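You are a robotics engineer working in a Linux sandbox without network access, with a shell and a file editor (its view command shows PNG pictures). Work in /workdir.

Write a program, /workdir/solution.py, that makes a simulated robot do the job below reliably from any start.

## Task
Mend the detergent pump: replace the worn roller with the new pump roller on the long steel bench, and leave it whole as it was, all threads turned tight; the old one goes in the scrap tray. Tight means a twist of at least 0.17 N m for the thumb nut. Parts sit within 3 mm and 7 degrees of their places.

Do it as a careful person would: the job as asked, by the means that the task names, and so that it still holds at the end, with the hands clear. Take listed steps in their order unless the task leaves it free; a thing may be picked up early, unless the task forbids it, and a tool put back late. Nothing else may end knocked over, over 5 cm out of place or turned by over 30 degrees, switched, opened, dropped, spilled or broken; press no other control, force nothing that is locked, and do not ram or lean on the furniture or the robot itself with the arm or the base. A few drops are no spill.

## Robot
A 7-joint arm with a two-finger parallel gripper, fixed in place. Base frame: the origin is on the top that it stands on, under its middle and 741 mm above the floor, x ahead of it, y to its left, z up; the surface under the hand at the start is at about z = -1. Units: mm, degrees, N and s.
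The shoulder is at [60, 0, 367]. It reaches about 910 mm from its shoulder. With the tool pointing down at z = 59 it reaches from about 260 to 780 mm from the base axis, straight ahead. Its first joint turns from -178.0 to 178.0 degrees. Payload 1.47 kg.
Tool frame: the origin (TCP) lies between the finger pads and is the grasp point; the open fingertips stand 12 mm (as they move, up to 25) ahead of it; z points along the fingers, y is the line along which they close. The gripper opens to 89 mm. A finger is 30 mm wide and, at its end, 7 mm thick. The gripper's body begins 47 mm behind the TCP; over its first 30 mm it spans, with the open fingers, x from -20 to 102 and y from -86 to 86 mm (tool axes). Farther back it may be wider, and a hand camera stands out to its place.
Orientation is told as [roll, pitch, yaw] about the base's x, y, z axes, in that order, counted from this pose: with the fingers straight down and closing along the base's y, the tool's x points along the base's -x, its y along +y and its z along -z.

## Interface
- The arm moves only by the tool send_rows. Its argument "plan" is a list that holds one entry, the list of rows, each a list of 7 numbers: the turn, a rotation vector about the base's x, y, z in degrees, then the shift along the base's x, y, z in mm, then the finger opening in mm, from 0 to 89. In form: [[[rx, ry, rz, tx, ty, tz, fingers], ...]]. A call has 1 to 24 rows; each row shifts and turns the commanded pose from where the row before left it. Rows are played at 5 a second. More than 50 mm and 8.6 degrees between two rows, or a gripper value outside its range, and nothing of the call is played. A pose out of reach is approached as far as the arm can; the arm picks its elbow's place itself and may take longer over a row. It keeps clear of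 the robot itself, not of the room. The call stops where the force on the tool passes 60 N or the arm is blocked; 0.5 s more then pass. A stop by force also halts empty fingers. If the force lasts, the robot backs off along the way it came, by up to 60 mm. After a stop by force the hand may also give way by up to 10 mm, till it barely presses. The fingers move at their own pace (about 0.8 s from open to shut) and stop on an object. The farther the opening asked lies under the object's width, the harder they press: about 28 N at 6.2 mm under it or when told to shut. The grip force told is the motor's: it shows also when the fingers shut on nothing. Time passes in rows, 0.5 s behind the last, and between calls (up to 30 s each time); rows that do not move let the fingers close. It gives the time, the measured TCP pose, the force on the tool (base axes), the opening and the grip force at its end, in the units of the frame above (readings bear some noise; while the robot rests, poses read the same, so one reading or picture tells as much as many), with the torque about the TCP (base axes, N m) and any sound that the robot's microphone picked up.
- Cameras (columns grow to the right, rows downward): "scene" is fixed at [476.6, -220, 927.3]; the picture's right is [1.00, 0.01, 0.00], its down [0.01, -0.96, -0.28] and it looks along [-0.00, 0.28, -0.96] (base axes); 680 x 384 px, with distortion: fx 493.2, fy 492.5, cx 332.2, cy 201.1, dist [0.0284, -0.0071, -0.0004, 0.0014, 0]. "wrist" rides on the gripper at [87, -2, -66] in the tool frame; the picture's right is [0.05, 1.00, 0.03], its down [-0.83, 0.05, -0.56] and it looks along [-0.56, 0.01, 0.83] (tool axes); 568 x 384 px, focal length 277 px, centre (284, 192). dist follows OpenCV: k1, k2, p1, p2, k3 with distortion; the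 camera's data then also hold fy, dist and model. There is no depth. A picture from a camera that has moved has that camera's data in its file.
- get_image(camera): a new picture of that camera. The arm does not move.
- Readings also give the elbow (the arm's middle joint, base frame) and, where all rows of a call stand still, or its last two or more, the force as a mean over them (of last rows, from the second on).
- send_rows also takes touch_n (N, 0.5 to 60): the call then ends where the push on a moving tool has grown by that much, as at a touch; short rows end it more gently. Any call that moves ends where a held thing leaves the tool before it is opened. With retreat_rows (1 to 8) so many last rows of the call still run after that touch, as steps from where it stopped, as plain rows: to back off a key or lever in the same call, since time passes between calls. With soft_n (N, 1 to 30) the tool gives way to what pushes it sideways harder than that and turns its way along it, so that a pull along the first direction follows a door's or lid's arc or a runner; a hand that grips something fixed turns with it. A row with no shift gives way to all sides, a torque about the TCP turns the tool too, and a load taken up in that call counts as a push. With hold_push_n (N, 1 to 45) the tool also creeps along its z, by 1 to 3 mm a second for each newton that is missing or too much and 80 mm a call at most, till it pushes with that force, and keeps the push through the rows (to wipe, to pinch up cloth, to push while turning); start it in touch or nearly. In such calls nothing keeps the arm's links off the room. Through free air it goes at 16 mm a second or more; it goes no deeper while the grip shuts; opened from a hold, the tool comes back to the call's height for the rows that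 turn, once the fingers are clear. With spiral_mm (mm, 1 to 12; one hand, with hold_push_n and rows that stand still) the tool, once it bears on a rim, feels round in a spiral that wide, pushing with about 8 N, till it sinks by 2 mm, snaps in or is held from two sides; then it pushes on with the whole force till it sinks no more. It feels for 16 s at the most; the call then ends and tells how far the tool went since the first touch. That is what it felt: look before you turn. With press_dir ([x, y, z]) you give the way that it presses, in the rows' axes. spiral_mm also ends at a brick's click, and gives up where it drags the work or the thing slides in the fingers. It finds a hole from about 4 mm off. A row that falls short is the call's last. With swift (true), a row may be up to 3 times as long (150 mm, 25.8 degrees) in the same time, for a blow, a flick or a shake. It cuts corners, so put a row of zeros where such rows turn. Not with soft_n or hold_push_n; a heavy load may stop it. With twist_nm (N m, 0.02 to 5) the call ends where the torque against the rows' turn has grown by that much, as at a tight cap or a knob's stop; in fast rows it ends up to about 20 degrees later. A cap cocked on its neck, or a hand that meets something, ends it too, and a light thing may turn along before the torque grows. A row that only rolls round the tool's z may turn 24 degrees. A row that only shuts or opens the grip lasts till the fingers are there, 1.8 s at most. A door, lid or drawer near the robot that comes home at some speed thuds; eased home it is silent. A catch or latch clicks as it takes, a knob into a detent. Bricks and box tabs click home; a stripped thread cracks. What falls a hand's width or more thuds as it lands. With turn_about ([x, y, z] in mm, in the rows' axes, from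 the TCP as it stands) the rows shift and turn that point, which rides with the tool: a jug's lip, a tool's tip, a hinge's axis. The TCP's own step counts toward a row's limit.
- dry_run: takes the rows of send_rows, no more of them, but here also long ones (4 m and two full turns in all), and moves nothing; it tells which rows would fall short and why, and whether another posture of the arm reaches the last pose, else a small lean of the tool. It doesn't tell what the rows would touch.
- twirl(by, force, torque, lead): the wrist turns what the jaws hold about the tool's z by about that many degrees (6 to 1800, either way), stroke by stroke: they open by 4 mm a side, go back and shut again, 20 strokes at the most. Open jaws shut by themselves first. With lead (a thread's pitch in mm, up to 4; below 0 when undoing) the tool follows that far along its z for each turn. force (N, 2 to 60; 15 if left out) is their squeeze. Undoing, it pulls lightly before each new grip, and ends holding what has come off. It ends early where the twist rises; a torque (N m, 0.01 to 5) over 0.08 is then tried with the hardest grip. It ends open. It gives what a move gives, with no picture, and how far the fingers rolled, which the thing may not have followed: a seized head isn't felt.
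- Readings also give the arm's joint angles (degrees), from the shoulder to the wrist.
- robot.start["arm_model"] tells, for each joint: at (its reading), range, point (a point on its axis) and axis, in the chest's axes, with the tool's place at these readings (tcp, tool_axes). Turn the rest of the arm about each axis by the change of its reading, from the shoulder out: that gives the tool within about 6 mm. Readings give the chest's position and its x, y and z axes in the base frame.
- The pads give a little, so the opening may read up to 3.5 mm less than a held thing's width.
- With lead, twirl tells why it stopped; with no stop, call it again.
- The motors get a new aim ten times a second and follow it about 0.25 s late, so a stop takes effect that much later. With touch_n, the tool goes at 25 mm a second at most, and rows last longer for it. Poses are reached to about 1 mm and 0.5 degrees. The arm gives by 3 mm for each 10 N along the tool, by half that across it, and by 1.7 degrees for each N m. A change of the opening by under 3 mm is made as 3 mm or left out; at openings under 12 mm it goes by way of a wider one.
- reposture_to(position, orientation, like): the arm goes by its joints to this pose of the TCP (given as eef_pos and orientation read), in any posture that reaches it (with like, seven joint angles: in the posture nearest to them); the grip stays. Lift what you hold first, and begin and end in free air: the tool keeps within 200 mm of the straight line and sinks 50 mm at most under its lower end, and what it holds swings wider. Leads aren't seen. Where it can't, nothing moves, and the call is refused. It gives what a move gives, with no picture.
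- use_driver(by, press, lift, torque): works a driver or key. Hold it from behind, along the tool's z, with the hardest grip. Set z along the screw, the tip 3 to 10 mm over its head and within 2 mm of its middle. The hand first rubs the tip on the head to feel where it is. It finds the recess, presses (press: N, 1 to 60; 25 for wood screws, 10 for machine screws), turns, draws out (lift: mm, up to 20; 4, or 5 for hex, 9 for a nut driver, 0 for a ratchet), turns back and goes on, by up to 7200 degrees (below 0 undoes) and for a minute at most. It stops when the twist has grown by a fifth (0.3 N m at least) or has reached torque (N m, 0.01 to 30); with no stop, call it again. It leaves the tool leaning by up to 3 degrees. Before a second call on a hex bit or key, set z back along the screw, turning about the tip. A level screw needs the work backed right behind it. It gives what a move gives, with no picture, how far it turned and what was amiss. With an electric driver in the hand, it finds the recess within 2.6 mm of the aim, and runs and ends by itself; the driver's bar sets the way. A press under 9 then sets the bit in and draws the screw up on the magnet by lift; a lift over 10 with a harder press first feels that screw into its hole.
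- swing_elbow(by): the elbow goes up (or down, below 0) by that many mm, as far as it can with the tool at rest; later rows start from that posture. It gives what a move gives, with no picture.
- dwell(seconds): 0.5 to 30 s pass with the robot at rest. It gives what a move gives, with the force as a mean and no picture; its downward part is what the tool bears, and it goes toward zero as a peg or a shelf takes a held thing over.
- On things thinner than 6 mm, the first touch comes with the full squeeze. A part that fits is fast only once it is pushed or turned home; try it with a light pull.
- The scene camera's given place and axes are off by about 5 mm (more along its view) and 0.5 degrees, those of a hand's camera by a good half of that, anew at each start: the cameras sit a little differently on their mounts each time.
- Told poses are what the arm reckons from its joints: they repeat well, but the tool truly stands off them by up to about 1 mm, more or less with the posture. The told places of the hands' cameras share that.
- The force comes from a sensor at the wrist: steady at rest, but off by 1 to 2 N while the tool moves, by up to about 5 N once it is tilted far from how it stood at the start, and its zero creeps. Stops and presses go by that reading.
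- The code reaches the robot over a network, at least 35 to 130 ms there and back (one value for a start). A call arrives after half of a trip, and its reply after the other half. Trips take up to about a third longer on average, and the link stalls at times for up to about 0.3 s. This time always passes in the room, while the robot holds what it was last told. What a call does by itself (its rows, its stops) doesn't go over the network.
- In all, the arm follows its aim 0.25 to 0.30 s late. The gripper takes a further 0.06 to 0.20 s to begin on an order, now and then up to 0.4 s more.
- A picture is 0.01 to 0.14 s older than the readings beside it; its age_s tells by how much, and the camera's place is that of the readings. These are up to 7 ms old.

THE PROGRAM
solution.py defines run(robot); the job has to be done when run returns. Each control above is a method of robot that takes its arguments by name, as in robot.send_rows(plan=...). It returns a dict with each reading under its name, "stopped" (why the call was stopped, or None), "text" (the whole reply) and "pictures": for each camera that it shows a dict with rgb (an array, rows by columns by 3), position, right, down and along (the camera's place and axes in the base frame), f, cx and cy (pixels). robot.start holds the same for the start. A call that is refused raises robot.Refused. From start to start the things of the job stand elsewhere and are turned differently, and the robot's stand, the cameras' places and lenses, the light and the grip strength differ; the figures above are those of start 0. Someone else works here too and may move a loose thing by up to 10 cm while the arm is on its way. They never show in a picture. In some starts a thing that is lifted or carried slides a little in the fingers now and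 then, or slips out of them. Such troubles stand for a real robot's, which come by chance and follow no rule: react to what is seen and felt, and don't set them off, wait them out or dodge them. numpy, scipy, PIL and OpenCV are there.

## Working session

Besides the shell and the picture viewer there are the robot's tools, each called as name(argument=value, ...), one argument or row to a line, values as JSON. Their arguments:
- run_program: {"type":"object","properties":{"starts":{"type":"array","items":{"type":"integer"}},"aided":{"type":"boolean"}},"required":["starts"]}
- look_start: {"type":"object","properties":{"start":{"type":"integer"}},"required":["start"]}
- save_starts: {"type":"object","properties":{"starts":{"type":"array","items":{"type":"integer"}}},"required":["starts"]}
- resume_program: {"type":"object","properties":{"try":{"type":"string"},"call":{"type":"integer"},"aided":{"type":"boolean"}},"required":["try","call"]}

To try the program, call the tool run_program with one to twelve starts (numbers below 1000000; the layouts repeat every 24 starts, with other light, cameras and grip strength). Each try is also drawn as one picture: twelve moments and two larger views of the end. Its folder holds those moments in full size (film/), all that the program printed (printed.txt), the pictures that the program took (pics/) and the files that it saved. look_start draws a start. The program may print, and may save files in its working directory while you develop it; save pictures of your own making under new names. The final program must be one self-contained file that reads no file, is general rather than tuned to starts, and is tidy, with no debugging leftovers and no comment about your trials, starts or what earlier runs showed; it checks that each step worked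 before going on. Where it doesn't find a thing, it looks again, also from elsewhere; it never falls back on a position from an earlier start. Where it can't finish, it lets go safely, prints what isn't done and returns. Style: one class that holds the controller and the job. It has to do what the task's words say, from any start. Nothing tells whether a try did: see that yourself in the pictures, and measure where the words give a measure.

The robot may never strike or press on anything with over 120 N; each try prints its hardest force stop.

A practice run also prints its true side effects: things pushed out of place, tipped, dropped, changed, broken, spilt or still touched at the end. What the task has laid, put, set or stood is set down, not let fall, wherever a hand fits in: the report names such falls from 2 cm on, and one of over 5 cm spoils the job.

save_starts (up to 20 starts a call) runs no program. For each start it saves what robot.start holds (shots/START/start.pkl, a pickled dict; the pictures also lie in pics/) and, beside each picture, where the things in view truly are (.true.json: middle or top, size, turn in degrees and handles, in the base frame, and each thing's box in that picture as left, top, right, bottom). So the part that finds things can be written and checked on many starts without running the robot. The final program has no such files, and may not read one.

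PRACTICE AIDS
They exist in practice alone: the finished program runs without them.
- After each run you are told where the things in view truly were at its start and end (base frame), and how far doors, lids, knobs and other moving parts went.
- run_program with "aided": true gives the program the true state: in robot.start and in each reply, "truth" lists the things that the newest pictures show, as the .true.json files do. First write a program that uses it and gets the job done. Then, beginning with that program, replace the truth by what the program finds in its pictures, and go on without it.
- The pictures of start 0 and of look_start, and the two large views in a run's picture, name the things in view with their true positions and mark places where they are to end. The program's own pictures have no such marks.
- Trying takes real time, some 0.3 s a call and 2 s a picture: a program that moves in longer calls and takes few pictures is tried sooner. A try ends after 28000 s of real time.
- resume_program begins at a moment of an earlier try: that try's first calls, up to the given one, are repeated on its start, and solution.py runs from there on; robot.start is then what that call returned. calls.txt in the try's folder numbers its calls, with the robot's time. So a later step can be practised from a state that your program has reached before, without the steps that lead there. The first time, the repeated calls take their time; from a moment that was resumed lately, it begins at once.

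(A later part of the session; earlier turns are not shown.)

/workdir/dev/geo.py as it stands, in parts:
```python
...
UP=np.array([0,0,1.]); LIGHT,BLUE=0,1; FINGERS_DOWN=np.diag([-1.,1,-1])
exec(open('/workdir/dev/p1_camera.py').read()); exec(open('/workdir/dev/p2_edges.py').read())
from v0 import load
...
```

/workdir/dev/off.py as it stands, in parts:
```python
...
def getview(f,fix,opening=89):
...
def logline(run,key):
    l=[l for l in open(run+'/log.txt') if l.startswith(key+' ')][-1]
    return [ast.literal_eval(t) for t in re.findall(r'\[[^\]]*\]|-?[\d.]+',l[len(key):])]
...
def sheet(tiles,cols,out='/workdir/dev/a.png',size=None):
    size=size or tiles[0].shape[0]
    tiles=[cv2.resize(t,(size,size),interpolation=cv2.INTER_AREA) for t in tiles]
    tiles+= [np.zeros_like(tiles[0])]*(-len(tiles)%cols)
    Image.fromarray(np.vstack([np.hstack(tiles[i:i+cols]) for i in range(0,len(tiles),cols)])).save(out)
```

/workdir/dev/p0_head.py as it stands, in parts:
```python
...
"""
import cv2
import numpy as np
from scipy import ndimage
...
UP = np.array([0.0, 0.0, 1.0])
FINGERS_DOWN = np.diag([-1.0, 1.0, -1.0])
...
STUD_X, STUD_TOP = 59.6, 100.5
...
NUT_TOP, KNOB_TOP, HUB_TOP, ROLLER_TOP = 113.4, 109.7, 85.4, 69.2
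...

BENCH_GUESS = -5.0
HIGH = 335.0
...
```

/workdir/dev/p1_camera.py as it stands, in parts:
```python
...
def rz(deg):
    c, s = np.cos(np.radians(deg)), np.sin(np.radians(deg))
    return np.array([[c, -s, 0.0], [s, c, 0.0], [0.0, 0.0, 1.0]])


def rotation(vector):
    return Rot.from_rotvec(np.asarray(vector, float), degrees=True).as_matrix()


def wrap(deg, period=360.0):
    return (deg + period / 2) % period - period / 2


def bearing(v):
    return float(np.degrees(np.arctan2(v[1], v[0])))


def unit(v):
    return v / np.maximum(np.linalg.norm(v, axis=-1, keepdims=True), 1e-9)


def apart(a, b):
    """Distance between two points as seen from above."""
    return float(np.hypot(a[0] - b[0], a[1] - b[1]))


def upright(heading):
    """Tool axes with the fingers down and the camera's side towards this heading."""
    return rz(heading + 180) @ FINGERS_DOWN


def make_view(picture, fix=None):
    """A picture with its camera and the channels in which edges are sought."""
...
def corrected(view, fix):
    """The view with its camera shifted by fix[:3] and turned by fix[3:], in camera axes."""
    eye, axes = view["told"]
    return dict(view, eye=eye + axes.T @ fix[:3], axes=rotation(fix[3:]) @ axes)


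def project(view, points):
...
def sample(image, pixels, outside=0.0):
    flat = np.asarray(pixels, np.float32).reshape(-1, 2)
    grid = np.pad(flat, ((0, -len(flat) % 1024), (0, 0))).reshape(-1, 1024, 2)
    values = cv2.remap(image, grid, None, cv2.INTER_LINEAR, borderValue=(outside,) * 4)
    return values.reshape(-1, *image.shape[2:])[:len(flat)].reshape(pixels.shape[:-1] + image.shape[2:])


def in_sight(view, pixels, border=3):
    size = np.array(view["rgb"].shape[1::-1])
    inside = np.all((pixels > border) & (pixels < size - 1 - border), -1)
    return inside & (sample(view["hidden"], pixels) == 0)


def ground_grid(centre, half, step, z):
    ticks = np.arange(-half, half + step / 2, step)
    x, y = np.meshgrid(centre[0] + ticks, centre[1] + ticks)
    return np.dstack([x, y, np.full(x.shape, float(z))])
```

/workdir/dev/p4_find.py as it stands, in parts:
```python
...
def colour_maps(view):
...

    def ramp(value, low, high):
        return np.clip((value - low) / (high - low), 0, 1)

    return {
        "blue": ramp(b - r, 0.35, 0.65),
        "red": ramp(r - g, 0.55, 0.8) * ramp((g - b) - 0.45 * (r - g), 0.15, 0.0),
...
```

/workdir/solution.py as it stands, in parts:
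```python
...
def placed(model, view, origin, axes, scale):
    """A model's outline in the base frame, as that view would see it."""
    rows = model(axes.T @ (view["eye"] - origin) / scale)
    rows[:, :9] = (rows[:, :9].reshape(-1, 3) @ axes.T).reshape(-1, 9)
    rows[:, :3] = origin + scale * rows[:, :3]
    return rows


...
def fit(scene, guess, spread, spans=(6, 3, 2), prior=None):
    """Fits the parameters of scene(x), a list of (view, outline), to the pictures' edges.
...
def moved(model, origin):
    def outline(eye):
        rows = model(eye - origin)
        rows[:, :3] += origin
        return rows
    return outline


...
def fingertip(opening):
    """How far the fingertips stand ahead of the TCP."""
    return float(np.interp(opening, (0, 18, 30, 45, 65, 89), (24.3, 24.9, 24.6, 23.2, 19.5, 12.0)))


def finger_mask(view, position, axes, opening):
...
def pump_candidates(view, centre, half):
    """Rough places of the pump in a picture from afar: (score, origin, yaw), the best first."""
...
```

View /workdir/dev/a.png

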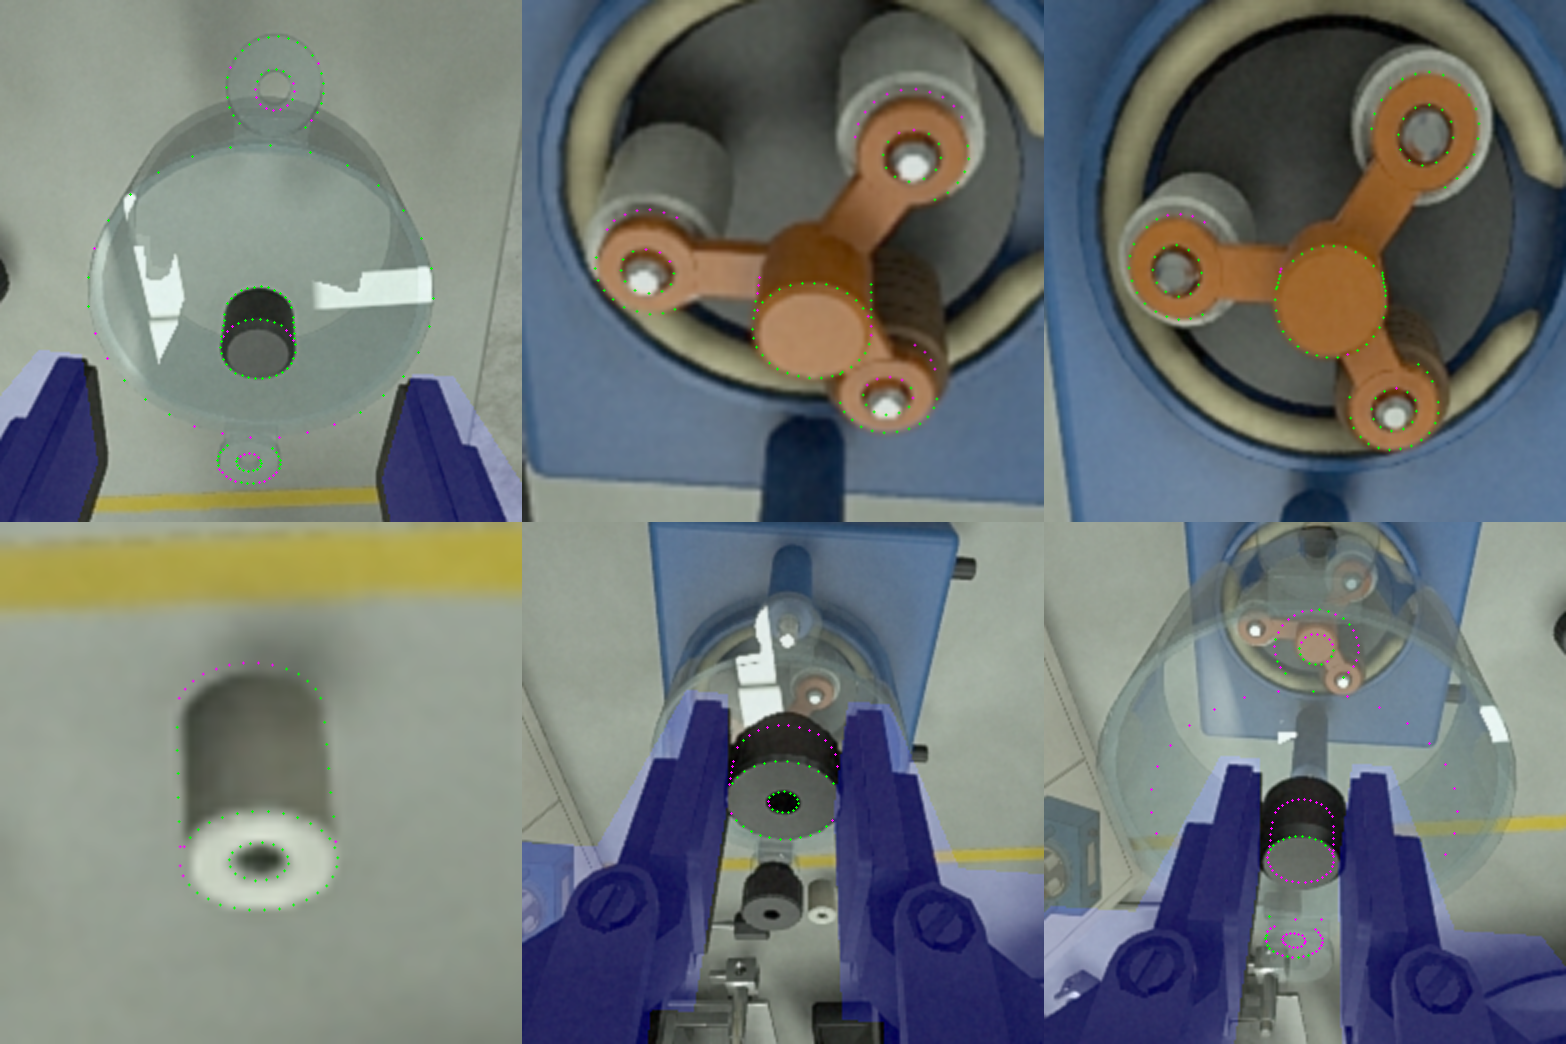

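```bash
cd /workdir
cat > dev/p5_map.py <<'E'


# ---------------------------------------------------------------- what stands on the bench

def edge_field(view):
    """For each pixel the doubled compass direction that its edge would have if it were level."""
    log = cv2.GaussianBlur(np.log(view["rgb"] + 20), (0, 0), 0.8)
    gx, gy = cv2.Sobel(log, -1, 1, 0, scale=1 / 8), cv2.Sobel(log, -1, 0, 1, scale=1 / 8)
    strongest = np.hypot(gx, gy).argmax(2)[..., None]
    gx, gy = (np.take_along_axis(g, strongest, 2)[..., 0] for g in (gx, gy))
    x, y = np.moveaxis((np.dstack(np.indices(gx.shape)[::-1]) - view["centre"]) / view["focal"], 2, 0)
    normal = np.dstack([gx, gy, -gx * x - gy * y]) @ view["axes"]
    angle = 2 * np.arctan2(normal[..., 1], normal[..., 0])
    grain = np.percentile(np.hypot(gx, gy), 30)
    weight = ramp(np.hypot(gx, gy), 2 * grain, 3 * grain + 0.008)
    field = cv2.GaussianBlur(np.dstack([weight * np.cos(angle), weight * np.sin(angle)]), (0, 0), 0.8)
    seen = cv2.dilate(view["hidden"], np.ones((15, 15))) == 0
    return (np.dstack([field, np.ones(seen.shape)]) * seen[..., None]).astype(np.float32)


def grid_to_picture(view, grid, height):
    lens = np.eye(3)
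    lens[:2] = np.column_stack([np.diag(view["focal"]), view["centre"]])
    corner = grid[0, 0] + height * UP - view["eye"]
    return lens @ view["axes"] @ np.column_stack([grid[0, 1] - grid[0, 0], grid[1, 0] - grid[0, 0], corner])


def relief(views, grid):
    """Above each cell of the bench the highest edge on which the views agree; BARE for none."""
    def gathered(images, warps):
        return sum(cv2.warpPerspective(image, warp, grid.shape[:2], flags=cv2.INTER_LINEAR | cv2.WARP_INVERSE_MAP)
                   for image, warp in zip(images, warps))

    fields = [edge_field(view) for view in views]
    best = [np.zeros(field.shape[:2], np.float32) for field in fields]
    layers = []
    for level in np.arange(0.0, 295.0, 5.0):
        warps = [grid_to_picture(view, grid, level) for view in views]
        along, across, count = np.moveaxis(gathered(fields, warps), 2, 0)
        agreement = np.hypot(along, across) / (count + 1.5)
        layers.append((level, warps, agreement, count))
        for image, warp in zip(best, warps):
            np.maximum(image, cv2.warpPerspective(agreement, warp, image.shape[::-1]), out=image)
    best = [cv2.dilate(image, np.ones((3, 3))) * field[..., 2] for image, field in zip(best, fields)]
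    heights = np.full(grid.shape[:2], BARE)
    for level, warps, agreement, count in layers:
        hit = (agreement > 0.48) & (count > 3.5) & (agreement * count > 0.86 * gathered(best, warps))
        labels = ndimage.label(hit, np.ones((3, 3)))[0]
        heights[hit & (np.bincount(labels.ravel())[labels] >= 4)] = level
    return heights
E
python3 - <<'E'
import re
p='/workdir/dev/p4_find.py'; s=open(p).read()
s=s.replace('''
    def ramp(value, low, high):
        return np.clip((value - low) / (high - low), 0, 1)

''','')
open(p,'w').write(s)
p='/workdir/dev/p1_camera.py'; s=open(p).read()
s=s.replace('''def bearing(v):''','''def ramp(value, low, high):
    return np.clip((value - low) / (high - low), 0, 1)


def bearing(v):''')
open(p,'w').write(s)
E
echo "BARE = -100.0" >> dev/p0_head.py
cat > dev/t_map.py <<'E'
exec(open('/workdir/dev/off.py').read())
import warnings; warnings.simplefilter('ignore')
tiles=[]
for s in (1,5,15,18,20,21):
    run=f'runs/008_start{s}'; sh,o,yaw,sc,fix=logline(run,'far'); o=np.array(o)
    vs=[getview(f,fix) for f in sorted(glob.glob(run+'/pics/*wrist.png'))[1:8]]
    g=ground_grid(o,360,3.0,o[2]); st=[]
    t=time.time(); h=relief(vs,g); print(s,time.time()-t)
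    for v in vs:
        p=project(v,g); im=sample(v['rgb'],p); im[~in_sight(v,p)]=np.nan; st.append(im)
    im=np.nan_to_num(np.nanmedian(st,0)).astype(np.uint8)
    col=cv2.applyColorMap(np.clip(h/290*255,0,255).astype(np.uint8),cv2.COLORMAP_JET)[...,::-1]
    im[h>=0]=col[h>=0]
    im=cv2.resize(im[::-1],None,fx=2,fy=2,interpolation=cv2.INTER_NEAREST)
    tiles.append(np.array(Image.fromarray(im).rotate(-yaw)))
sheet(tiles,3,size=400)
E
python3 dev/t_map.py
```

```text
1 1.2931854724884033
5 1.2597522735595703
15 1.2470314502716064
18 1.2414019107818604
20 1.25180983543396
21 1.2796916961669922
```

View /workdir/dev/a.png

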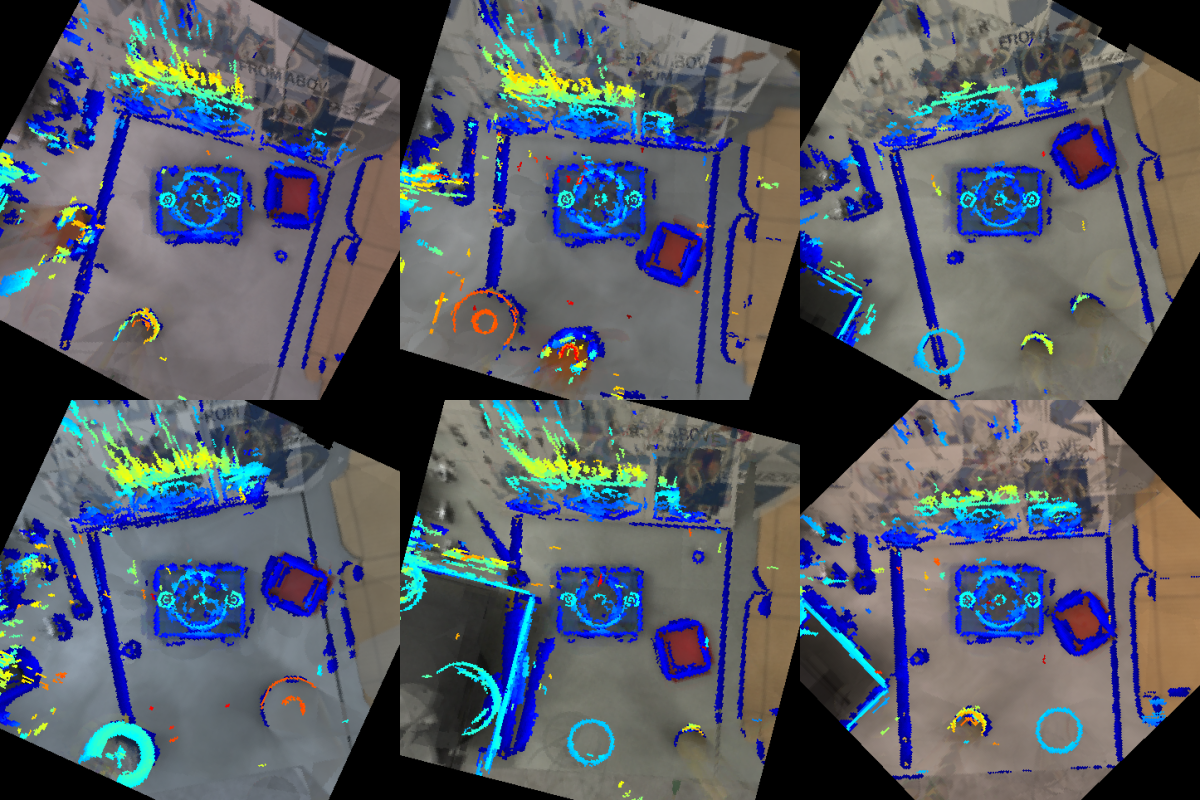

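```bash
cd /workdir && python3 - <<'E'
p='/workdir/dev/p0_head.py'; s=open(p).read()
s=s[:s.index('BENCH_GUESS')]+'''# The arm: the wrist lies inward of the TCP and behind it, and keeps within a span of the shoulder.
SHOULDER = np.array([60.0, 0.0, 367.0])
WRIST_INWARD, WRIST_BEHIND, WRIST_SPAN = 76.0, 247.0, 628.0
NEAREST, WIDEST_SWING, WRIST_RANGE = 270.0, 97.0, 145.0

BENCH_GUESS = -5.0
HIGH, SURVEY_HEIGHT = 335.0, 400.0
BARE = -100.0
'''
s=s.replace('import cv2\n','from types import SimpleNamespace\n\nimport cv2\n')
open(p,'w').write(s)
p='/workdir/dev/p1_camera.py'; s=open(p).read()
s=s.replace('''def upright(heading):
    """Tool axes with the fingers down and the camera's side towards this heading."""
    return rz(heading + 180) @ FINGERS_DOWN
''','''def tool_axes(heading, lean=0.0):
    """The camera's side of the tool faces the heading; lean swings the fingers that way."""
    return rz(heading + 180) @ FINGERS_DOWN @ rotation([0, lean, 0])


def azimuth(place):
    return bearing(place - SHOULDER)


def within_reach(place):
    """The nearest place at that height where the arm can easily hold the tool upright."""
    farthest = np.sqrt(WRIST_SPAN ** 2 - (place[2] + WRIST_BEHIND - SHOULDER[2]) ** 2) + WRIST_INWARD
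    radius = np.clip(apart(place, SHOULDER), NEAREST, farthest)
    swing = np.clip(azimuth(place), -WIDEST_SWING, WIDEST_SWING)
    return SHOULDER + rz(swing) @ [radius, 0, place[2] - SHOULDER[2]]


def reaches(place, heading, lean):
    fingers = tool_axes(heading, lean)[:, 2]
    flange = place - WRIST_BEHIND * fingers - SHOULDER
    return np.linalg.norm(flange - WRIST_INWARD * unit(flange - fingers * (flange @ fingers))) <= WRIST_SPAN + 1
''')
open(p,'w').write(s)
E
cat > dev/p6_arm.py <<'E'


class PumpRepair:
    """The arm's controller and the job."""

    def __init__(self, robot):
        self.robot = robot
        self.reading = robot.start
        self.aim, self.aim_axes = self.position, self.axes
        self.jaws = float(robot.start["opening"])
        self.fix = np.zeros(6)
        self.origin, self.yaw, self.scale = None, 0.0, 1.0

    # ------------------------------------------------------------ readings and motion

    @property
    def position(self):
        return np.array(self.reading["eef_pos"], float)

    @property
    def axes(self):
        return Rot.from_euler("xyz", self.reading["orientation"], degrees=True).as_matrix() @ FINGERS_DOWN

    @property
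    def heading(self):
        return bearing(self.aim_axes[:, 1]) + 90

    @property
    def lean(self):
        return float(np.degrees(np.arcsin(self.aim_axes[2, 0])))

    def easy_heading(self, place):
        """The heading at which the last joint would be in the middle of its range there."""
        return self.heading + self.reading["joint angles"][6] + wrap(azimuth(place) - azimuth(self.position))

    def turn_to(self, place, heading):
        """The turn to that heading which keeps the last joint within its range."""
        easy = self.easy_heading(place)
        return easy + wrap(heading - easy) - self.heading

    def play(self, rows, **options):
        """Plays rows of (turn, shift, opening) and tells why they were stopped, if they were."""
        rows = np.array(rows, float)
        for part in np.array_split(rows, (len(rows) + 23) // 24):
            self.reading = self.robot.send_rows(plan=[part.tolist()], **options)
            self.jaws = float(part[-1, 6])
            travel = part[:, 3:6].sum(0)
            trace(self, part, options)
            if self.reading["stopped"]:
                if "touch_n" in options and not part[:, :3].any():
                    self.aim = self.aim + unit(travel) * (unit(travel) @ (self.position - self.aim))
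                else:
                    self.aim, self.aim_axes = self.position, self.axes
                return self.reading["stopped"]
            self.aim = self.aim + travel
            for turn in part[:, :3]:
                self.aim_axes = rotation(turn) @ self.aim_axes
        return None

    def rest(self, count=1, opening=None):
        return [[0, 0, 0, 0, 0, 0, self.jaws if opening is None else opening]] * count

    def line(self, shift, step):
        count = max(1, int(np.ceil(np.linalg.norm(shift) / step)))
        return [[0, 0, 0, *(np.asarray(shift) / count), self.jaws]] * count

    def roll(self, angle, rise=0.0, step=23.5):
        """Rows that roll the tool about its own axis, anticlockwise from above."""
        count = max(1, int(np.ceil(abs(angle) / step)))
        back = -self.aim_axes[:, 2]
        return [[*(back * angle / count), *(back * rise / count), self.jaws]] * count

    def go(self, place=None, heading=None, lean=None, step=35.0):
        """Moves through free air in a straight line."""
        place = self.aim if place is None else np.array(place, float)
        heading = self.heading if heading is None else heading
        goal = tool_axes(heading, self.lean if lean is None else lean)
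        turn = self.turn_to(place, heading)
        tip = Rot.from_matrix((rz(turn) @ self.aim_axes).T @ goal).as_rotvec(degrees=True)
        count = 1 + int(max(np.linalg.norm(place - self.aim) / step, np.hypot(turn, np.linalg.norm(tip)) / 8.0))
        stages = [rz(turn * t) @ self.aim_axes @ rotation(tip * t) for t in np.linspace(0, 1, count + 1)]
        stopped = self.play([[*Rot.from_matrix(b @ a.T).as_rotvec(degrees=True), *((place - self.aim) / count),
                              self.jaws] for a, b in zip(stages, stages[1:])])
        if stopped or np.linalg.norm(self.position - place) > 6:
            raise RuntimeError(f"the arm did not get where it should ({stopped})")

    def rise(self, height, step=35.0):
        if self.aim[2] < height - 1:
            self.go([*self.aim[:2], height], step=step)

    def fly(self, place, heading, height=HIGH):
        """Goes round the base above everything on the bench, as near to the place as is easy."""
        goal = within_reach(np.array([*place[:2], height]))
        if self.aim[2] < HIGH - 1:
            above = np.array([*self.aim[:2], HIGH])
            self.go(above if reaches(above, self.heading, self.lean) else within_reach(above))
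        start, swing = azimuth(self.aim), azimuth(goal) - azimuth(self.aim)
        radii = apart(self.aim, SHOULDER), apart(goal, SHOULDER)
        legs = int(abs(swing) // 35) + 1 + (abs(start) > WIDEST_SWING + 1)
        for leg in range(1, legs):
            radius = np.interp(leg, (0, legs), radii)
            self.go(SHOULDER + rz(start + swing * leg / legs) @ [radius, 0, height - SHOULDER[2]],
                    self.heading + swing / legs, step=48.0)
        self.go(goal, heading, 0.0, step=48.0)

    def look(self):
        self.play(self.rest())
        view = make_view(self.robot.get_image(camera="wrist")["pictures"]["wrist"], self.fix)
        view["hidden"] = finger_mask(view, self.position, self.axes, self.reading["opening"])
        trace(self, None, None)
        return view

    def overview(self):
        trace(self, None, None)
        return make_view(self.robot.get_image(camera="scene")["pictures"]["scene"])
E
cat > dev/log.py <<'E'


def log(*a):
    f = lambda v: np.round(v, 2).tolist() if isinstance(v, (np.ndarray, float, np.floating)) else v
    for name in ('log.txt', 'trace.txt'):
        with open(name, 'a') as o:
            print(*[f(v) for v in a], f'@{CALLS[0]}', file=o)


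CALLS = [0]


def trace(j, part, options):
    CALLS[0] += 1
    r = j.reading
    with open('trace.txt', 'a') as o:
        if part is None:
            print(CALLS[0], 'pic', r['eef_pos'], r['orientation'], r['opening'], file=o)
        else:
            print(CALLS[0], f"t{r['time']:.0f} n{len(part)}", np.round(part[:, 2:6].sum(0), 1).tolist(), round(part[-1, 6]), options or '', '>',
                  r['eef_pos'], 'e', np.round(j.position - j.aim - part[:, 3:6].sum(0), 1).tolist(), 'o', r['orientation'], 'F', r['wrist_force'], 'T', r['ft_torque'][2],
                  'g', r['opening'], 'j', round(r['joint angles'][6]), (r['stopped'] or '')[:70], file=o)
E
cat > dev/p7_pump.py <<'E'

    # ------------------------------------------------------------ the pump

    def on_pump(self, point):
        return self.origin + self.scale * rz(self.yaw) @ np.asarray(point, float)

    def fit_closed_pump(self, views, spans, calibrate=True, knob_top=None):
        """Fits the pump's place and size and the hand camera's mounting error."""
        def scene(x):
            origin = x[:3] - x[4] * KNOB_TOP * UP
            models = [base_outline, moved(knob_outline, KNOB_TOP * UP),
                      moved(nut_outline, np.array([STUD_X, 0, NUT_TOP + x[5]])),
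                      moved(nut_outline, np.array([-STUD_X, 0, NUT_TOP + x[6]]))]
            return [(view, placed(model, view, origin, rz(x[3]), x[4]))
                    for view in (corrected(v, x[7:]) for v in views) for model in models]

        guess = np.array([*self.on_pump(KNOB_TOP * UP), self.yaw, self.scale, 0.4, 0.4, *self.fix])
        prior = np.array([*guess[:2], BENCH_GUESS + KNOB_TOP, self.yaw, 1.0, 0.4, 0.4, *np.zeros(6)])
        spread = np.array([10, 10, 6, 5, 0.03, 0.6, 0.6, 2, 2, 4, 0.3, 0.3, 0.3])
        spread[7:] *= 1 if calibrate else 1e-3
        if knob_top is not None:
            guess[7:10] += views[0]["axes"] @ UP * (knob_top - guess[2])
            guess[2], prior[2], spread[2] = knob_top, knob_top, 0.01
        x, shares = fit(scene, guess, spread, spans, prior)
        self.origin, self.yaw, self.scale, self.fix = x[:3] - x[4] * KNOB_TOP * UP, x[3], x[4], x[7:]
        log('closed', float(np.mean(shares)), self.origin, self.yaw, round(self.scale, 4), self.fix, x[5:7])
        return float(np.mean(shares))

    def spot_pump(self, place, yaw):
        """Looks at a place from above; true if the pump is there."""
        self.fly(place, yaw)
        view = self.look()
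        trials = []
        for _, origin, turn in pump_candidates(view, self.aim, 330)[:2]:
            for flip in (0, 180):
                self.origin, self.yaw, self.scale = origin, turn + flip, 1.0
                share = self.fit_closed_pump([view], (10, 8, 5, 3, 2), calibrate=False)
                trials.append((share, self.origin, self.yaw, self.scale))
        if not trials:
            return False
        share, self.origin, self.yaw, self.scale = max(trials, key=lambda trial: trial[0])
        return share > 0.5

    def find_pump(self):
        self.jaws = 89.0
        view = make_view(self.robot.start["pictures"]["scene"])
        for swing in (0, 40, 80, -40, -80):
            if any(self.spot_pump(origin, yaw) for _, origin, yaw in pump_candidates(view, (0, 0), 800)[:2]):
                return
            if self.spot_pump(rz(swing) @ [600, 0, 0], swing):
                return
            view = self.overview()
        raise RuntimeError("the pump was not found")

    def survey(self):
        """Looks at the pump and its surroundings from all sides."""
        far, middle = [], self.on_pump([0, -60, 0])
        outward = azimuth(middle)
        for turn, distance in ((-20, 0), (-70, 20), (-135, 40), (-130, 170), (-95, 160), (-55, 170), (-15, 150),
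                               (25, 160), (65, 150), (105, 130), (135, 150), (125, -20), (70, -20)):
            self.fly(middle + rz(outward + turn) @ [distance, 0, 0], outward + turn, SURVEY_HEIGHT)
            far.append(self.look())
        self.fit_closed_pump(far[::2], (6, 4, 2))
        self.fly(self.origin, self.heading)
        near = []
        for turn in (125, 45, -40, -125):
            self.go(self.on_pump((NUT_TOP + 45) * UP), outward + turn)
            near.append(self.look())
        self.fit_closed_pump(near + far[::4], (6, 4, 2))
        self.jaws = 0.0
        self.go(self.on_pump(KNOB_TOP * UP) + 42 * UP, self.yaw)
        if not self.play(self.line(-32 * UP, 1.5), touch_n=2.5):
            raise RuntimeError("the cover's knob was not felt where it was seen")
        self.fit_closed_pump(near + far[::4], (3, 2, 2), knob_top=self.position[2] - fingertip(0))
        self.rise(self.aim[2] + 30)
E
cat dev/p?_*.py dev/log.py > solution.py && cat >> solution.py <<'E'
def run(robot):
    j=PumpRepair(robot); j.find_pump(); j.survey()
E
python3 -c "exec(open('/workdir/solution.py').read())"
```

```text
(no output)
```

run_program(
  starts=[33,5,18,20,4,16],
  aided=true,
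)

```text
start 33: the program ran to its end; ended at 70 s after 60 calls; force stops 0; side effects: none; picture: runs/010_start33/film.png
truly, at the start (base frame, mm): pump roller middle [112.0, 618.0, 58.0], turned 56.0 degrees; pump roller middle [61.0, 716.0, 11.0], turned 156.0 degrees; pump roller middle [93.0, 655.0, 58.0], turned 56.0 degrees; roller retainer middle [108.0, 645.0, 79.0], turned 56.0 degrees; pump cover middle [113.0, 642.0, 78.0], turned 56.0 degrees; thumb nut middle [79.0, 590.0, 105.0], turned 56.0 degrees; thumb nut middle [147.0, 693.0, 107.0], turned 169.0 degrees; worn roller middle [135.0, 652.0, 58.0], turned 57.0 degrees; scrap tray top [234.0, 766.0, 3.0], turned 69.0 degrees; draw lever middle [-213.0, 500.0, 31.0], turned 54.0 degrees; ice cream tap middle [-234.0, 319.0, 68.0], turned 79.0 degrees; draw lever middle [-139.0, 468.0, 31.0], turned 68.0 degrees; leaflet middle [-421.0, 450.0, 131.0], turned 59.0 degrees; pivot pin middle [-90.0, 495.0, 5.0], turned -31.0 degrees; draw lever middle [-40.0, 396.0, 31.0], turned 55.0 degrees; leaflet middle [-69.0, 763.0, 131.0], turned 59.0 degrees
truly, at the end (base frame, mm): pump roller middle [112.0, 618.0, 58.0], turned 56.0 degrees; pump roller middle [61.0, 716.0, 11.0], turned 156.0 degrees; pump roller middle [93.0, 655.0, 58.0], turned 56.0 degrees; roller retainer middle [108.0, 645.0, 79.0], turned 56.0 degrees; pump cover middle [113.0, 642.0, 78.0], turned 57.0 degrees; thumb nut middle [79.0, 590.0, 105.0], turned 56.0 degrees; thumb nut middle [147.0, 693.0, 107.0], turned 169.0 degrees; worn roller middle [135.0, 652.0, 58.0], turned 57.0 degrees; scrap tray top [234.0, 766.0, 3.0], turned 69.0 degrees; detergent pump middle [122.0, 636.0, 51.0],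 turned 56.0 degrees; leaflet middle [-69.0, 763.0, 131.0], turned 59.0 degrees; scrap tray middle [234.0, 766.0, 13.0], turned 69.0 degrees; pivot pin middle [-90.0, 495.0, 5.0], turned -31.0 degrees; pizza box left back ear middle [265.0, 868.0, 0.0], turned to 0.0 degrees (shut 90.0, open 0.0); draw lever middle [-40.0, 396.0, 31.0], turned 55.0 degrees; draw lever middle [-139.0, 468.0, 31.0], turned 68.0 degrees
truly, parts that move: pizza box left back ear turns from 90 (shut) to 0 (open) degrees: 0 at the start, 0 to 0 on the way, 0 at the end; pizza box left lid wing turns from 90 (shut) to 0 (open) degrees: 0 at the start, 0 to 0 on the way, 0 at the end

start 5: the program ran to its end; ended at 72 s after 60 calls; force stops 0; side effects: none; picture: runs/010_start5/film.png
truly, at the start (base frame, mm): pump roller middle [299.0, -552.0, 51.0], turned -73.0 degrees; pump roller middle [311.0, -591.0, 51.0], turned -73.0 degrees; pump roller middle [236.0, -408.0, 3.0], turned 74.0 degrees; roller retainer middle [322.0, -566.0, 71.0], turned -73.0 degrees; pump cover middle [316.0, -568.0, 70.0], turned -73.0 degrees; thumb nut middle [299.0, -509.0, 99.0], turned -128.0 degrees; thumb nut middle [334.0, -627.0, 98.0], turned -73.0 degrees; worn roller middle [339.0, -561.0, 51.0], turned -73.0 degrees; scrap tray top [261.0, -721.0, -5.0], turned -96.0 degrees; kitchen roll middle [45.0, -432.0, 106.0], turned -136.0 degrees; dish soap bottle middle [34.0, -595.0, 121.0], turned -59.0 degrees
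truly, at the end (base frame, mm): pump roller middle [299.0, -552.0, 51.0], turned -73.0 degrees; pump roller middle [311.0, -591.0, 51.0], turned -73.0 degrees; pump roller middle [236.0, -408.0, 3.0], turned 74.0 degrees; roller retainer middle [322.0, -566.0, 71.0], turned -73.0 degrees; pump cover middle [316.0, -568.0, 70.0], turned -73.0 degrees; thumb nut middle [334.0, -627.0, 98.0], turned -73.0 degrees; worn roller middle [339.0, -561.0, 51.0], turned -73.0 degrees; scrap tray top [261.0, -721.0, -5.0], turned -96.0 degrees; detergent pump middle [306.0, -571.0, 43.0], turned -73.0 degrees; leaflet middle [513.0, -526.0, 124.0], turned -78.0 degrees; scrap tray middle [261.0, -721.0, 5.0], turned -96.0 degrees; dish soap bottle middle [34.0, -595.0, 121.0], turned -59.0 degrees; pivot pin middle [327.0, -312.0, -2.0], turned -171.0 degrees; kitchen roll middle [45.0, -432.0, 106.0], turned -136.0 degrees; pizza box left back ear middle [341.0, -831.0, -7.0], turned to 0.0 degrees (shut 90.0, open 0.0); pizza box left lid wing middle [447.0, -817.0, -7.0], turned to 0.0 degrees (shut 90.0, open 0.0)
truly, parts that move: pizza box left back ear turns from 90 (shut) to 0 (open) degrees: 0 at the start, 0 to 0 on the way, 0 at the end; pizza box left lid wing turns from 90 (shut) to 0 (open) degrees: 0 at the start, 0 to 0 on the way, 0 at the end

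start 18: the program ran to its end; ended at 66 s after 59 calls; force stops 0; side effects: none; picture: runs/010_start18/film.png
truly, at the start (base frame, mm): pump roller middle [479.0, -375.0, 52.0], turned -65.0 degrees; pump roller middle [496.0, -412.0, 52.0], turned -65.0 degrees; pump roller middle [360.0, -308.0, 4.0], turned -121.0 degrees; roller retainer middle [504.0, -386.0, 72.0], turned -65.0 degrees; pump cover middle [498.0, -389.0, 71.0], turned -65.0 degrees; thumb nut middle [473.0, -333.0, 100.0], turned 163.0 degrees; thumb nut middle [524.0, -445.0, 100.0], turned 177.0 degrees; worn roller middle [520.0, -379.0, 52.0], turned -65.0 degrees; scrap tray top [593.0, -536.0, -4.0], turned 179.0 degrees; soda crystals tub middle [183.0, -376.0, 48.0], turned 60.0 degrees; kitchen roll middle [390.0, -623.0, 107.0], turned 15.0 degrees; detergent pump middle [488.0, -393.0, 44.0], turned -65.0 degrees; draw lever middle [345.0, -171.0, 24.0], turned -38.0 degrees; pivot pin middle [441.0, -154.0, -2.0], turned -138.0 degrees; drip tray middle [196.0, -103.0, 2.0], turned -37.0 degrees
truly, at the end (base frame, mm): pump roller middle [479.0, -375.0, 52.0], turned -65.0 degrees; pump roller middle [496.0, -412.0, 52.0], turned -65.0 degrees; pump roller middle [360.0, -308.0, 4.0], turned -121.0 degrees; roller retainer middle [504.0, -386.0, 72.0], turned -65.0 degrees; pump cover middle [498.0, -389.0, 71.0], turned -65.0 degrees; thumb nut middle [524.0, -445.0, 100.0], turned 177.0 degrees; worn roller middle [520.0, -379.0, 52.0], turned -65.0 degrees; scrap tray top [593.0, -536.0, -4.0], turned 179.0 degrees; detergent pump middle [488.0, -393.0, 44.0], turned -65.0 degrees; scrap tray middle [593.0, -536.0, 6.0], turned 179.0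 degrees; leaflet middle [712.0, -251.0, 125.0], turned -55.0 degrees; kitchen roll middle [390.0, -623.0, 107.0], turned 15.0 degrees; pivot pin middle [441.0, -154.0, -2.0], turned -138.0 degrees; draw lever middle [345.0, -171.0, 24.0], turned -38.0 degrees; pizza box left back ear middle [651.0, -617.0, -6.0], turned to 0.0 degrees (shut 90.0, open 0.0); draw lever middle [433.0, -103.0, 24.0], turned -65.0 degrees
truly, parts that move: pizza box left back ear turns from 90 (shut) to 0 (open) degrees: 0 at the start, 0 to 0 on the way, 0 at the end

start 20: the program ran to its end; ended at 67 s after 59 calls; force stops 0; side effects: none; picture: runs/010_start20/film.png
truly, at the start (base frame, mm): pump roller middle [242.0, 221.0, 51.0], turned 14.0 degrees; pump roller middle [412.0, 357.0, 6.0], turned 123.0 degrees; pump roller middle [253.0, 258.0, 51.0], turned 15.0 degrees; roller retainer middle [257.0, 242.0, 70.0], turned 15.0 degrees; pump cover middle [258.0, 237.0, 69.0], turned 15.0 degrees; thumb nut middle [202.0, 222.0, 96.0], turned 162.0 degrees; thumb nut middle [314.0, 251.0, 95.0], turned 15.0 degrees; worn roller middle [280.0, 231.0, 51.0], turned 15.0 degrees; scrap tray top [426.0, 187.0, -1.0], turned 28.0 degrees; leaflet middle [235.0, 475.0, 127.0], turned 11.0 degrees; detergent pump middle [261.0, 227.0, 44.0], turned 15.0 degrees; scrap tray middle [426.0, 187.0, 9.0], turned 28.0 degrees; pizza box left back ear middle [537.0, 297.0, -4.0], turned to 0.0 degrees (shut 90.0, open 0.0); pizza box left lid wing middle [525.0, 404.0, -4.0], turned to 0.0 degrees (shut 90.0, open 0.0); carbon cartridge middle [483.0, 26.0, 108.0], turned 118.0 degrees; pizza box left side middle [557.0, 192.0, -4.0], turned to 0.0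 degrees (shut 90.0, open 0.0)
truly, at the end (base frame, mm): pump roller middle [242.0, 221.0, 51.0], turned 14.0 degrees; pump roller middle [412.0, 357.0, 6.0], turned 123.0 degrees; pump roller middle [253.0, 258.0, 51.0], turned 15.0 degrees; roller retainer middle [257.0, 242.0, 70.0], turned 15.0 degrees; pump cover middle [258.0, 237.0, 69.0], turned 15.0 degrees; thumb nut middle [202.0, 222.0, 96.0], turned 162.0 degrees; thumb nut middle [314.0, 251.0, 95.0], turned 15.0 degrees; worn roller middle [280.0, 231.0, 51.0], turned 15.0 degrees; scrap tray top [426.0, 187.0, -1.0], turned 28.0 degrees; detergent pump middle [261.0, 227.0, 44.0], turned 15.0 degrees; scrap tray middle [426.0, 187.0, 9.0], turned 28.0 degrees; pivot pin middle [48.0, 289.0, 2.0], turned -44.0 degrees; leaflet middle [235.0, 475.0, 127.0], turned 11.0 degrees; tumbler middle [307.0, -17.0, 41.0], turned -98.0 degrees; carbon cartridge middle [483.0, 26.0, 108.0], turned 118.0 degrees; draw lever middle [-23.0, 257.0, 27.0], turned 3.0 degrees
truly, parts that move: pizza box left back ear turns from 90 (shut) to 0 (open) degrees: 0 at the start, 0 to 0 on the way, 0 at the end; pizza box left lid wing turns from 90 (shut) to 0 (open) degrees: 0 at the start, 0 to 0 on the way, 0 at the end; pizza box left side turns from 90 (shut) to 0 (open) degrees: 0 at the start, 0 to 0 on the way, 0 at the end; pizza box left front ear turns from 90 (shut) to 0 (open) degrees: 0 at the start, 0 to 0 on the way, 0 at the end

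start 4: the program ran to its end; ended at 68 s after 59 calls; force stops 0; side effects: none; picture: runs/010_start4/film.png
truly, at the start (base frame, mm): pump roller middle [107.0, 446.0, 49.0], turned 73.0 degrees; pump roller middle [54.0, 285.0, 4.0], turned 69.0 degrees; pump roller middle [80.0, 474.0, 49.0], turned 73.0 degrees; roller retainer middle [96.0, 470.0, 68.0], turned 73.0 degrees; pump cover middle [102.0, 468.0, 67.0], turned 73.0 degrees; thumb nut middle [85.0, 413.0, 92.0], turned 73.0 degrees; thumb nut middle [118.0, 523.0, 94.0], turned -76.0 degrees; worn roller middle [118.0, 483.0, 49.0], turned 73.0 degrees; scrap tray top [147.0, 603.0, -3.0], turned -127.0 degrees; detergent pump middle [111.0, 465.0, 41.0], turned 73.0 degrees; leaflet middle [-98.0, 595.0, 125.0], turned 56.0 degrees; carbon cartridge middle [257.0, 388.0, 106.0], turned -75.0 degrees; pivot pin middle [-131.0, 328.0, 0.0], turned -34.0 degrees; scrap tray middle [147.0, 603.0, 7.0], turned -127.0 degrees; draw lever middle [-114.0, 234.0, 25.0], turned 47.0 degrees; draw lever middle [-188.0, 280.0, 25.0], turned 64.0 degrees
truly, at the end (base frame, mm): pump roller middle [107.0, 446.0, 49.0], turned 73.0 degrees; pump roller middle [54.0, 285.0, 4.0], turned 69.0 degrees; pump roller middle [80.0, 474.0, 49.0], turned 73.0 degrees; roller retainer middle [96.0, 470.0, 68.0], turned 73.0 degrees; pump cover middle [102.0, 468.0, 67.0], turned 73.0 degrees; thumb nut middle [85.0, 413.0, 92.0], turned 73.0 degrees; thumb nut middle [118.0, 523.0, 94.0], turned -76.0 degrees; worn roller middle [118.0, 483.0, 49.0], turned 73.0 degrees; scrap tray top [147.0, 603.0, -3.0], turned -127.0 degrees; detergent pump middle [111.0, 465.0, 41.0], turned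 73.0 degrees; carbon cartridge middle [257.0, 388.0, 106.0], turned -75.0 degrees; scrap tray middle [147.0, 603.0, 7.0], turned -127.0 degrees; leaflet middle [-98.0, 595.0, 125.0], turned 56.0 degrees; pivot pin middle [-131.0, 328.0, 0.0], turned -34.0 degrees; pizza box left back ear middle [241.0, 684.0, -6.0], turned to 0.0 degrees (shut 90.0, open 0.0); pizza box left side middle [330.0, 624.0, -6.0], turned to 0.0 degrees (shut 90.0, open 0.0)
truly, parts that move: pizza box left back ear turns from 90 (shut) to 0 (open) degrees: 0 at the start, 0 to 0 on the way, 0 at the end; pizza box left side turns from 90 (shut) to 0 (open) degrees: 0 at the start, 0 to 0 on the way, 0 at the end; pizza box left front ear turns from 90 (shut) to 0 (open) degrees: 0 at the start, 0 to 0 on the way, 0 at the end; pizza box left lid wing turns from 90 (shut) to 0 (open) degrees: 0 at the start, 0 to 0 on the way, 0 at the end; pizza box back wall turns from 90 (shut) to 0 (open) degrees: -0 at the start, -0 to -0 on the way, -0 at the end

start 16: the program ran to its end; ended at 69 s after 59 calls; force stops 0; side effects: none; picture: runs/010_start16/film.png
truly, at the start (base frame, mm): pump roller middle [283.0, 358.0, 8.0], turned -64.0 degrees; pump roller middle [416.0, 296.0, 55.0], turned 4.0 degrees; pump roller middle [393.0, 330.0, 55.0], turned 4.0 degrees; roller retainer middle [394.0, 313.0, 76.0], turned 4.0 degrees; pump cover middle [395.0, 307.0, 75.0], turned 4.0 degrees; thumb nut middle [333.0, 302.0, 104.0], turned -132.0 degrees; thumb nut middle [456.0, 311.0, 102.0], turned 4.0 degrees; worn roller middle [375.0, 293.0, 55.0], turned 4.0 degrees; scrap tray top [560.0, 251.0, 0.0], turned 90.0 degrees; leaflet middle [370.0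, 507.0, 128.0], turned 9.0 degrees; pivot pin middle [151.0, 352.0, 2.0], turned -81.0 degrees; draw lever middle [50.0, 445.0, 28.0], turned 32.0 degrees; detergent pump middle [395.0, 296.0, 48.0], turned 4.0 degrees; draw lever middle [69.0, 354.0, 28.0], turned 19.0 degrees; draw lever middle [90.0, 292.0, 28.0], turned -1.0 degrees; ice cream tap middle [-73.0, 340.0, 62.0], turned 17.0 degrees
truly, at the end (base frame, mm): pump roller middle [283.0, 358.0, 8.0], turned -64.0 degrees; pump roller middle [416.0, 296.0, 55.0], turned 4.0 degrees; pump roller middle [393.0, 330.0, 55.0], turned 4.0 degrees; roller retainer middle [394.0, 313.0, 76.0], turned 4.0 degrees; pump cover middle [395.0, 307.0, 75.0], turned 4.0 degrees; thumb nut middle [333.0, 302.0, 104.0], turned -132.0 degrees; thumb nut middle [456.0, 311.0, 102.0], turned 4.0 degrees; worn roller middle [375.0, 293.0, 55.0], turned 4.0 degrees; scrap tray top [560.0, 251.0, 0.0], turned 90.0 degrees; detergent pump middle [395.0, 296.0, 48.0], turned 4.0 degrees; leaflet middle [370.0, 507.0, 128.0], turned 9.0 degrees; scrap tray middle [560.0, 251.0, 10.0], turned 90.0 degrees; pivot pin middle [151.0, 352.0, 2.0], turned -81.0 degrees; pizza box left back ear middle [664.0, 317.0, -3.0], turned to 0.0 degrees (shut 90.0, open 0.0); pizza box left lid wing middle [657.0, 423.0, -3.0], turned to 0.0 degrees (shut 90.0, open 0.0); draw lever middle [90.0, 292.0, 28.0], turned -1.0 degrees
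truly, parts that move: pizza box left back ear turns from 90 (shut) to 0 (open) degrees: 0 at the start, 0 to 0 on the way, 0 at the end; pizza box left lid wing turns from 90 (shut) to 0 (open) degrees: 0 at the start, 0 to 0 on the way, 0 at the end; pizza box left side turns from 90 (shut) to 0 (open) degrees: 0 at the start, 0 to 0 on the way, 0 at the end; pizza box left front ear turns from 90 (shut) to 0 (open) degrees: 0 at the start, 0 to 0 on the way, 0 at the end
```

```bash
cd /workdir && for s in 33 5 18 20 4 16; do echo $s; tail -2 runs/010_start$s/log.txt; done; tail -12 runs/010_start33/trace.txt | cut -c1-220; sed -i "s/for s in (1,5,15,18,20,21)/for s in (33,5,18,20,4,16)/; s/runs\/008/runs\/010/; s/sh,o,yaw,sc,fix=logline(run,'far')/sh,o,yaw,sc,fix=logline(run,'closed')[:5]/; s/\[1:8\]/[2:15]/" dev/t_map.py; python3 dev/t_map.py
```

```text
33
closed 0.83 [113.21, 641.96, -6.43] 56.66 1.04 [-1.35, -1.1, -1.41, 0.36, 0.08, -0.12] [0.4, -0.74] @57
closed 0.83 [113.23, 641.95, -0.1] 56.66 1.04 [-1.44, 2.2, -6.78, 0.36, 0.08, -0.12] [0.38, -0.77] @59
5
closed 0.84 [316.54, -568.0, -6.96] 286.8 1.03 [-2.93, -1.27, -3.52, -0.02, -0.2, 0.16] [-0.44, 0.86] @57
closed 0.84 [316.54, -567.99, -7.64] 286.81 1.03 [-2.95, -1.61, -2.96, -0.02, -0.21, 0.16] [-0.44, 0.87] @59
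18
closed 0.84 [498.68, -389.51, -0.11] 294.73 1.03 [-1.08, -0.33, 3.9, 0.06, 0.21, 0.03] [0.75, 0.5] @56
closed 0.84 [498.7, -389.5, -6.39] 294.73 1.03 [-1.28, -3.61, 9.2, 0.06, 0.21, 0.03] [0.78, 0.53] @58
20
closed 0.84 [258.68, 236.03, -10.06] 14.67 0.97 [-0.61, 2.09, 0.65, -0.1, 0.15, 0.46] [-0.61, 0.6] @56
closed 0.84 [258.68, 236.04, -4.48] 14.67 0.97 [-0.31, 4.85, -4.17, -0.1, 0.15, 0.46] [-0.6, 0.58] @58
4
closed 0.8 [101.71, 468.25, -4.59] 73.44 0.96 [1.08, 1.97, 3.25, 0.23, 0.27, 0.17] [0.9, -0.42] @56
closed 0.8 [101.7, 468.24, -5.25] 73.44 0.96 [1.06, 1.59, 3.79, 0.23, 0.28, 0.16] [0.9, -0.44] @58
16
closed 0.83 [394.74, 306.25, -5.53] 3.98 1.03 [-1.46, -1.42, -1.12, -0.16, 0.22, 0.17] [-0.61, 0.8] @56
closed 0.83 [394.75, 306.25, -1.96] 3.98 1.03 [-1.7, 0.3, -4.25, -0.16, 0.22, 0.17] [-0.64, 0.76] @58
51 pic [112.6, 642.9, 157.1] [-0.1, 0.1, -54.6] 88.8
52 t57 n11 [-85.0, 0.0, 0.0, 0.0] 89  > [112.6, 642.7, 157.5] e [-0.4, 0.3, 0.6] o [0.1, -0.2, -139.9] F [0.2, 0.2, 0.0] T 0.01 g 88.8 j 36 
53 t58 n1 [0.0, 0.0, 0.0, 0.0] 89  > [112.6, 642.7, 157.6] e [-0.4, 0.3, 0.7] o [0.2, -0.2, -139.7] F [0.0, 0.1, -0.1] T 0.01 g 88.8 j 36 
54 pic [112.6, 642.7, 157.6] [0.2, -0.2, -139.7] 88.8
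55 t61 n11 [-85.0, 0.0, 0.0, 0.0] 89  > [112.0, 642.8, 157.2] e [-1.0, 0.4, 0.3] o [0.1, 0.0, 135.3] F [-0.2, 0.2, -0.3] T 0.01 g 88.8 j 113 
56 t62 n1 [0.0, 0.0, 0.0, 0.0] 89  > [112.7, 643.1, 157.1] e [-0.3, 0.7, 0.2] o [0.1, 0.0, 135.3] F [-0.3, 0.2, -0.3] T 0.01 g 88.8 j 113 
57 pic [112.7, 643.1, 157.1] [0.1, 0.0, 135.3] 88.8
closed 0.83 [113.21, 641.96, -6.43] 56.66 1.04 [-1.35, -1.1, -1.41, 0.36, 0.08, -0.12] [0.4, -0.74] @57
58 t66 n13 [101.6, 0.2, -0.4, -7.7] 0  > [112.7, 643.2, 149.2] e [-0.5, 1.2, 0.0] o [-0.1, 0.0, -123.2] F [0.0, 0.3, -0.2] T 0.0 g 0.0 j 21 
59 t69 n22 [0.0, 0.0, 0.0, -32.0] 0 {'touch_n': 2.5} > [112.7, 643.6, 137.8] e [-0.5, 1.6, 20.6] o [0.1, 0.0, -123.2] F [0.0, 0.1, 0.6] T 0.01 g 0.0 j 21 stopped in row 11: the force on the tool changed by as much as was
closed 0.83 [113.23, 641.95, -0.1] 56.66 1.04 [-1.44, 2.2, -6.78, 0.36, 0.08, -0.12] [0.38, -0.77] @59
60 t70 n1 [0.0, 0.0, 0.0, 30.0] 0  > [112.2, 643.8, 167.8] e [-1.0, 1.8, 0.0] o [0.0, 0.1, -123.2] F [0.0, 0.8, 0.4] T 0.01 g 0.0 j 22 
33 2.4199774265289307
5 2.357936382293701
18 2.2887730598449707
20 2.2425827980041504
4 2.326012372970581
16 2.3091702461242676
```

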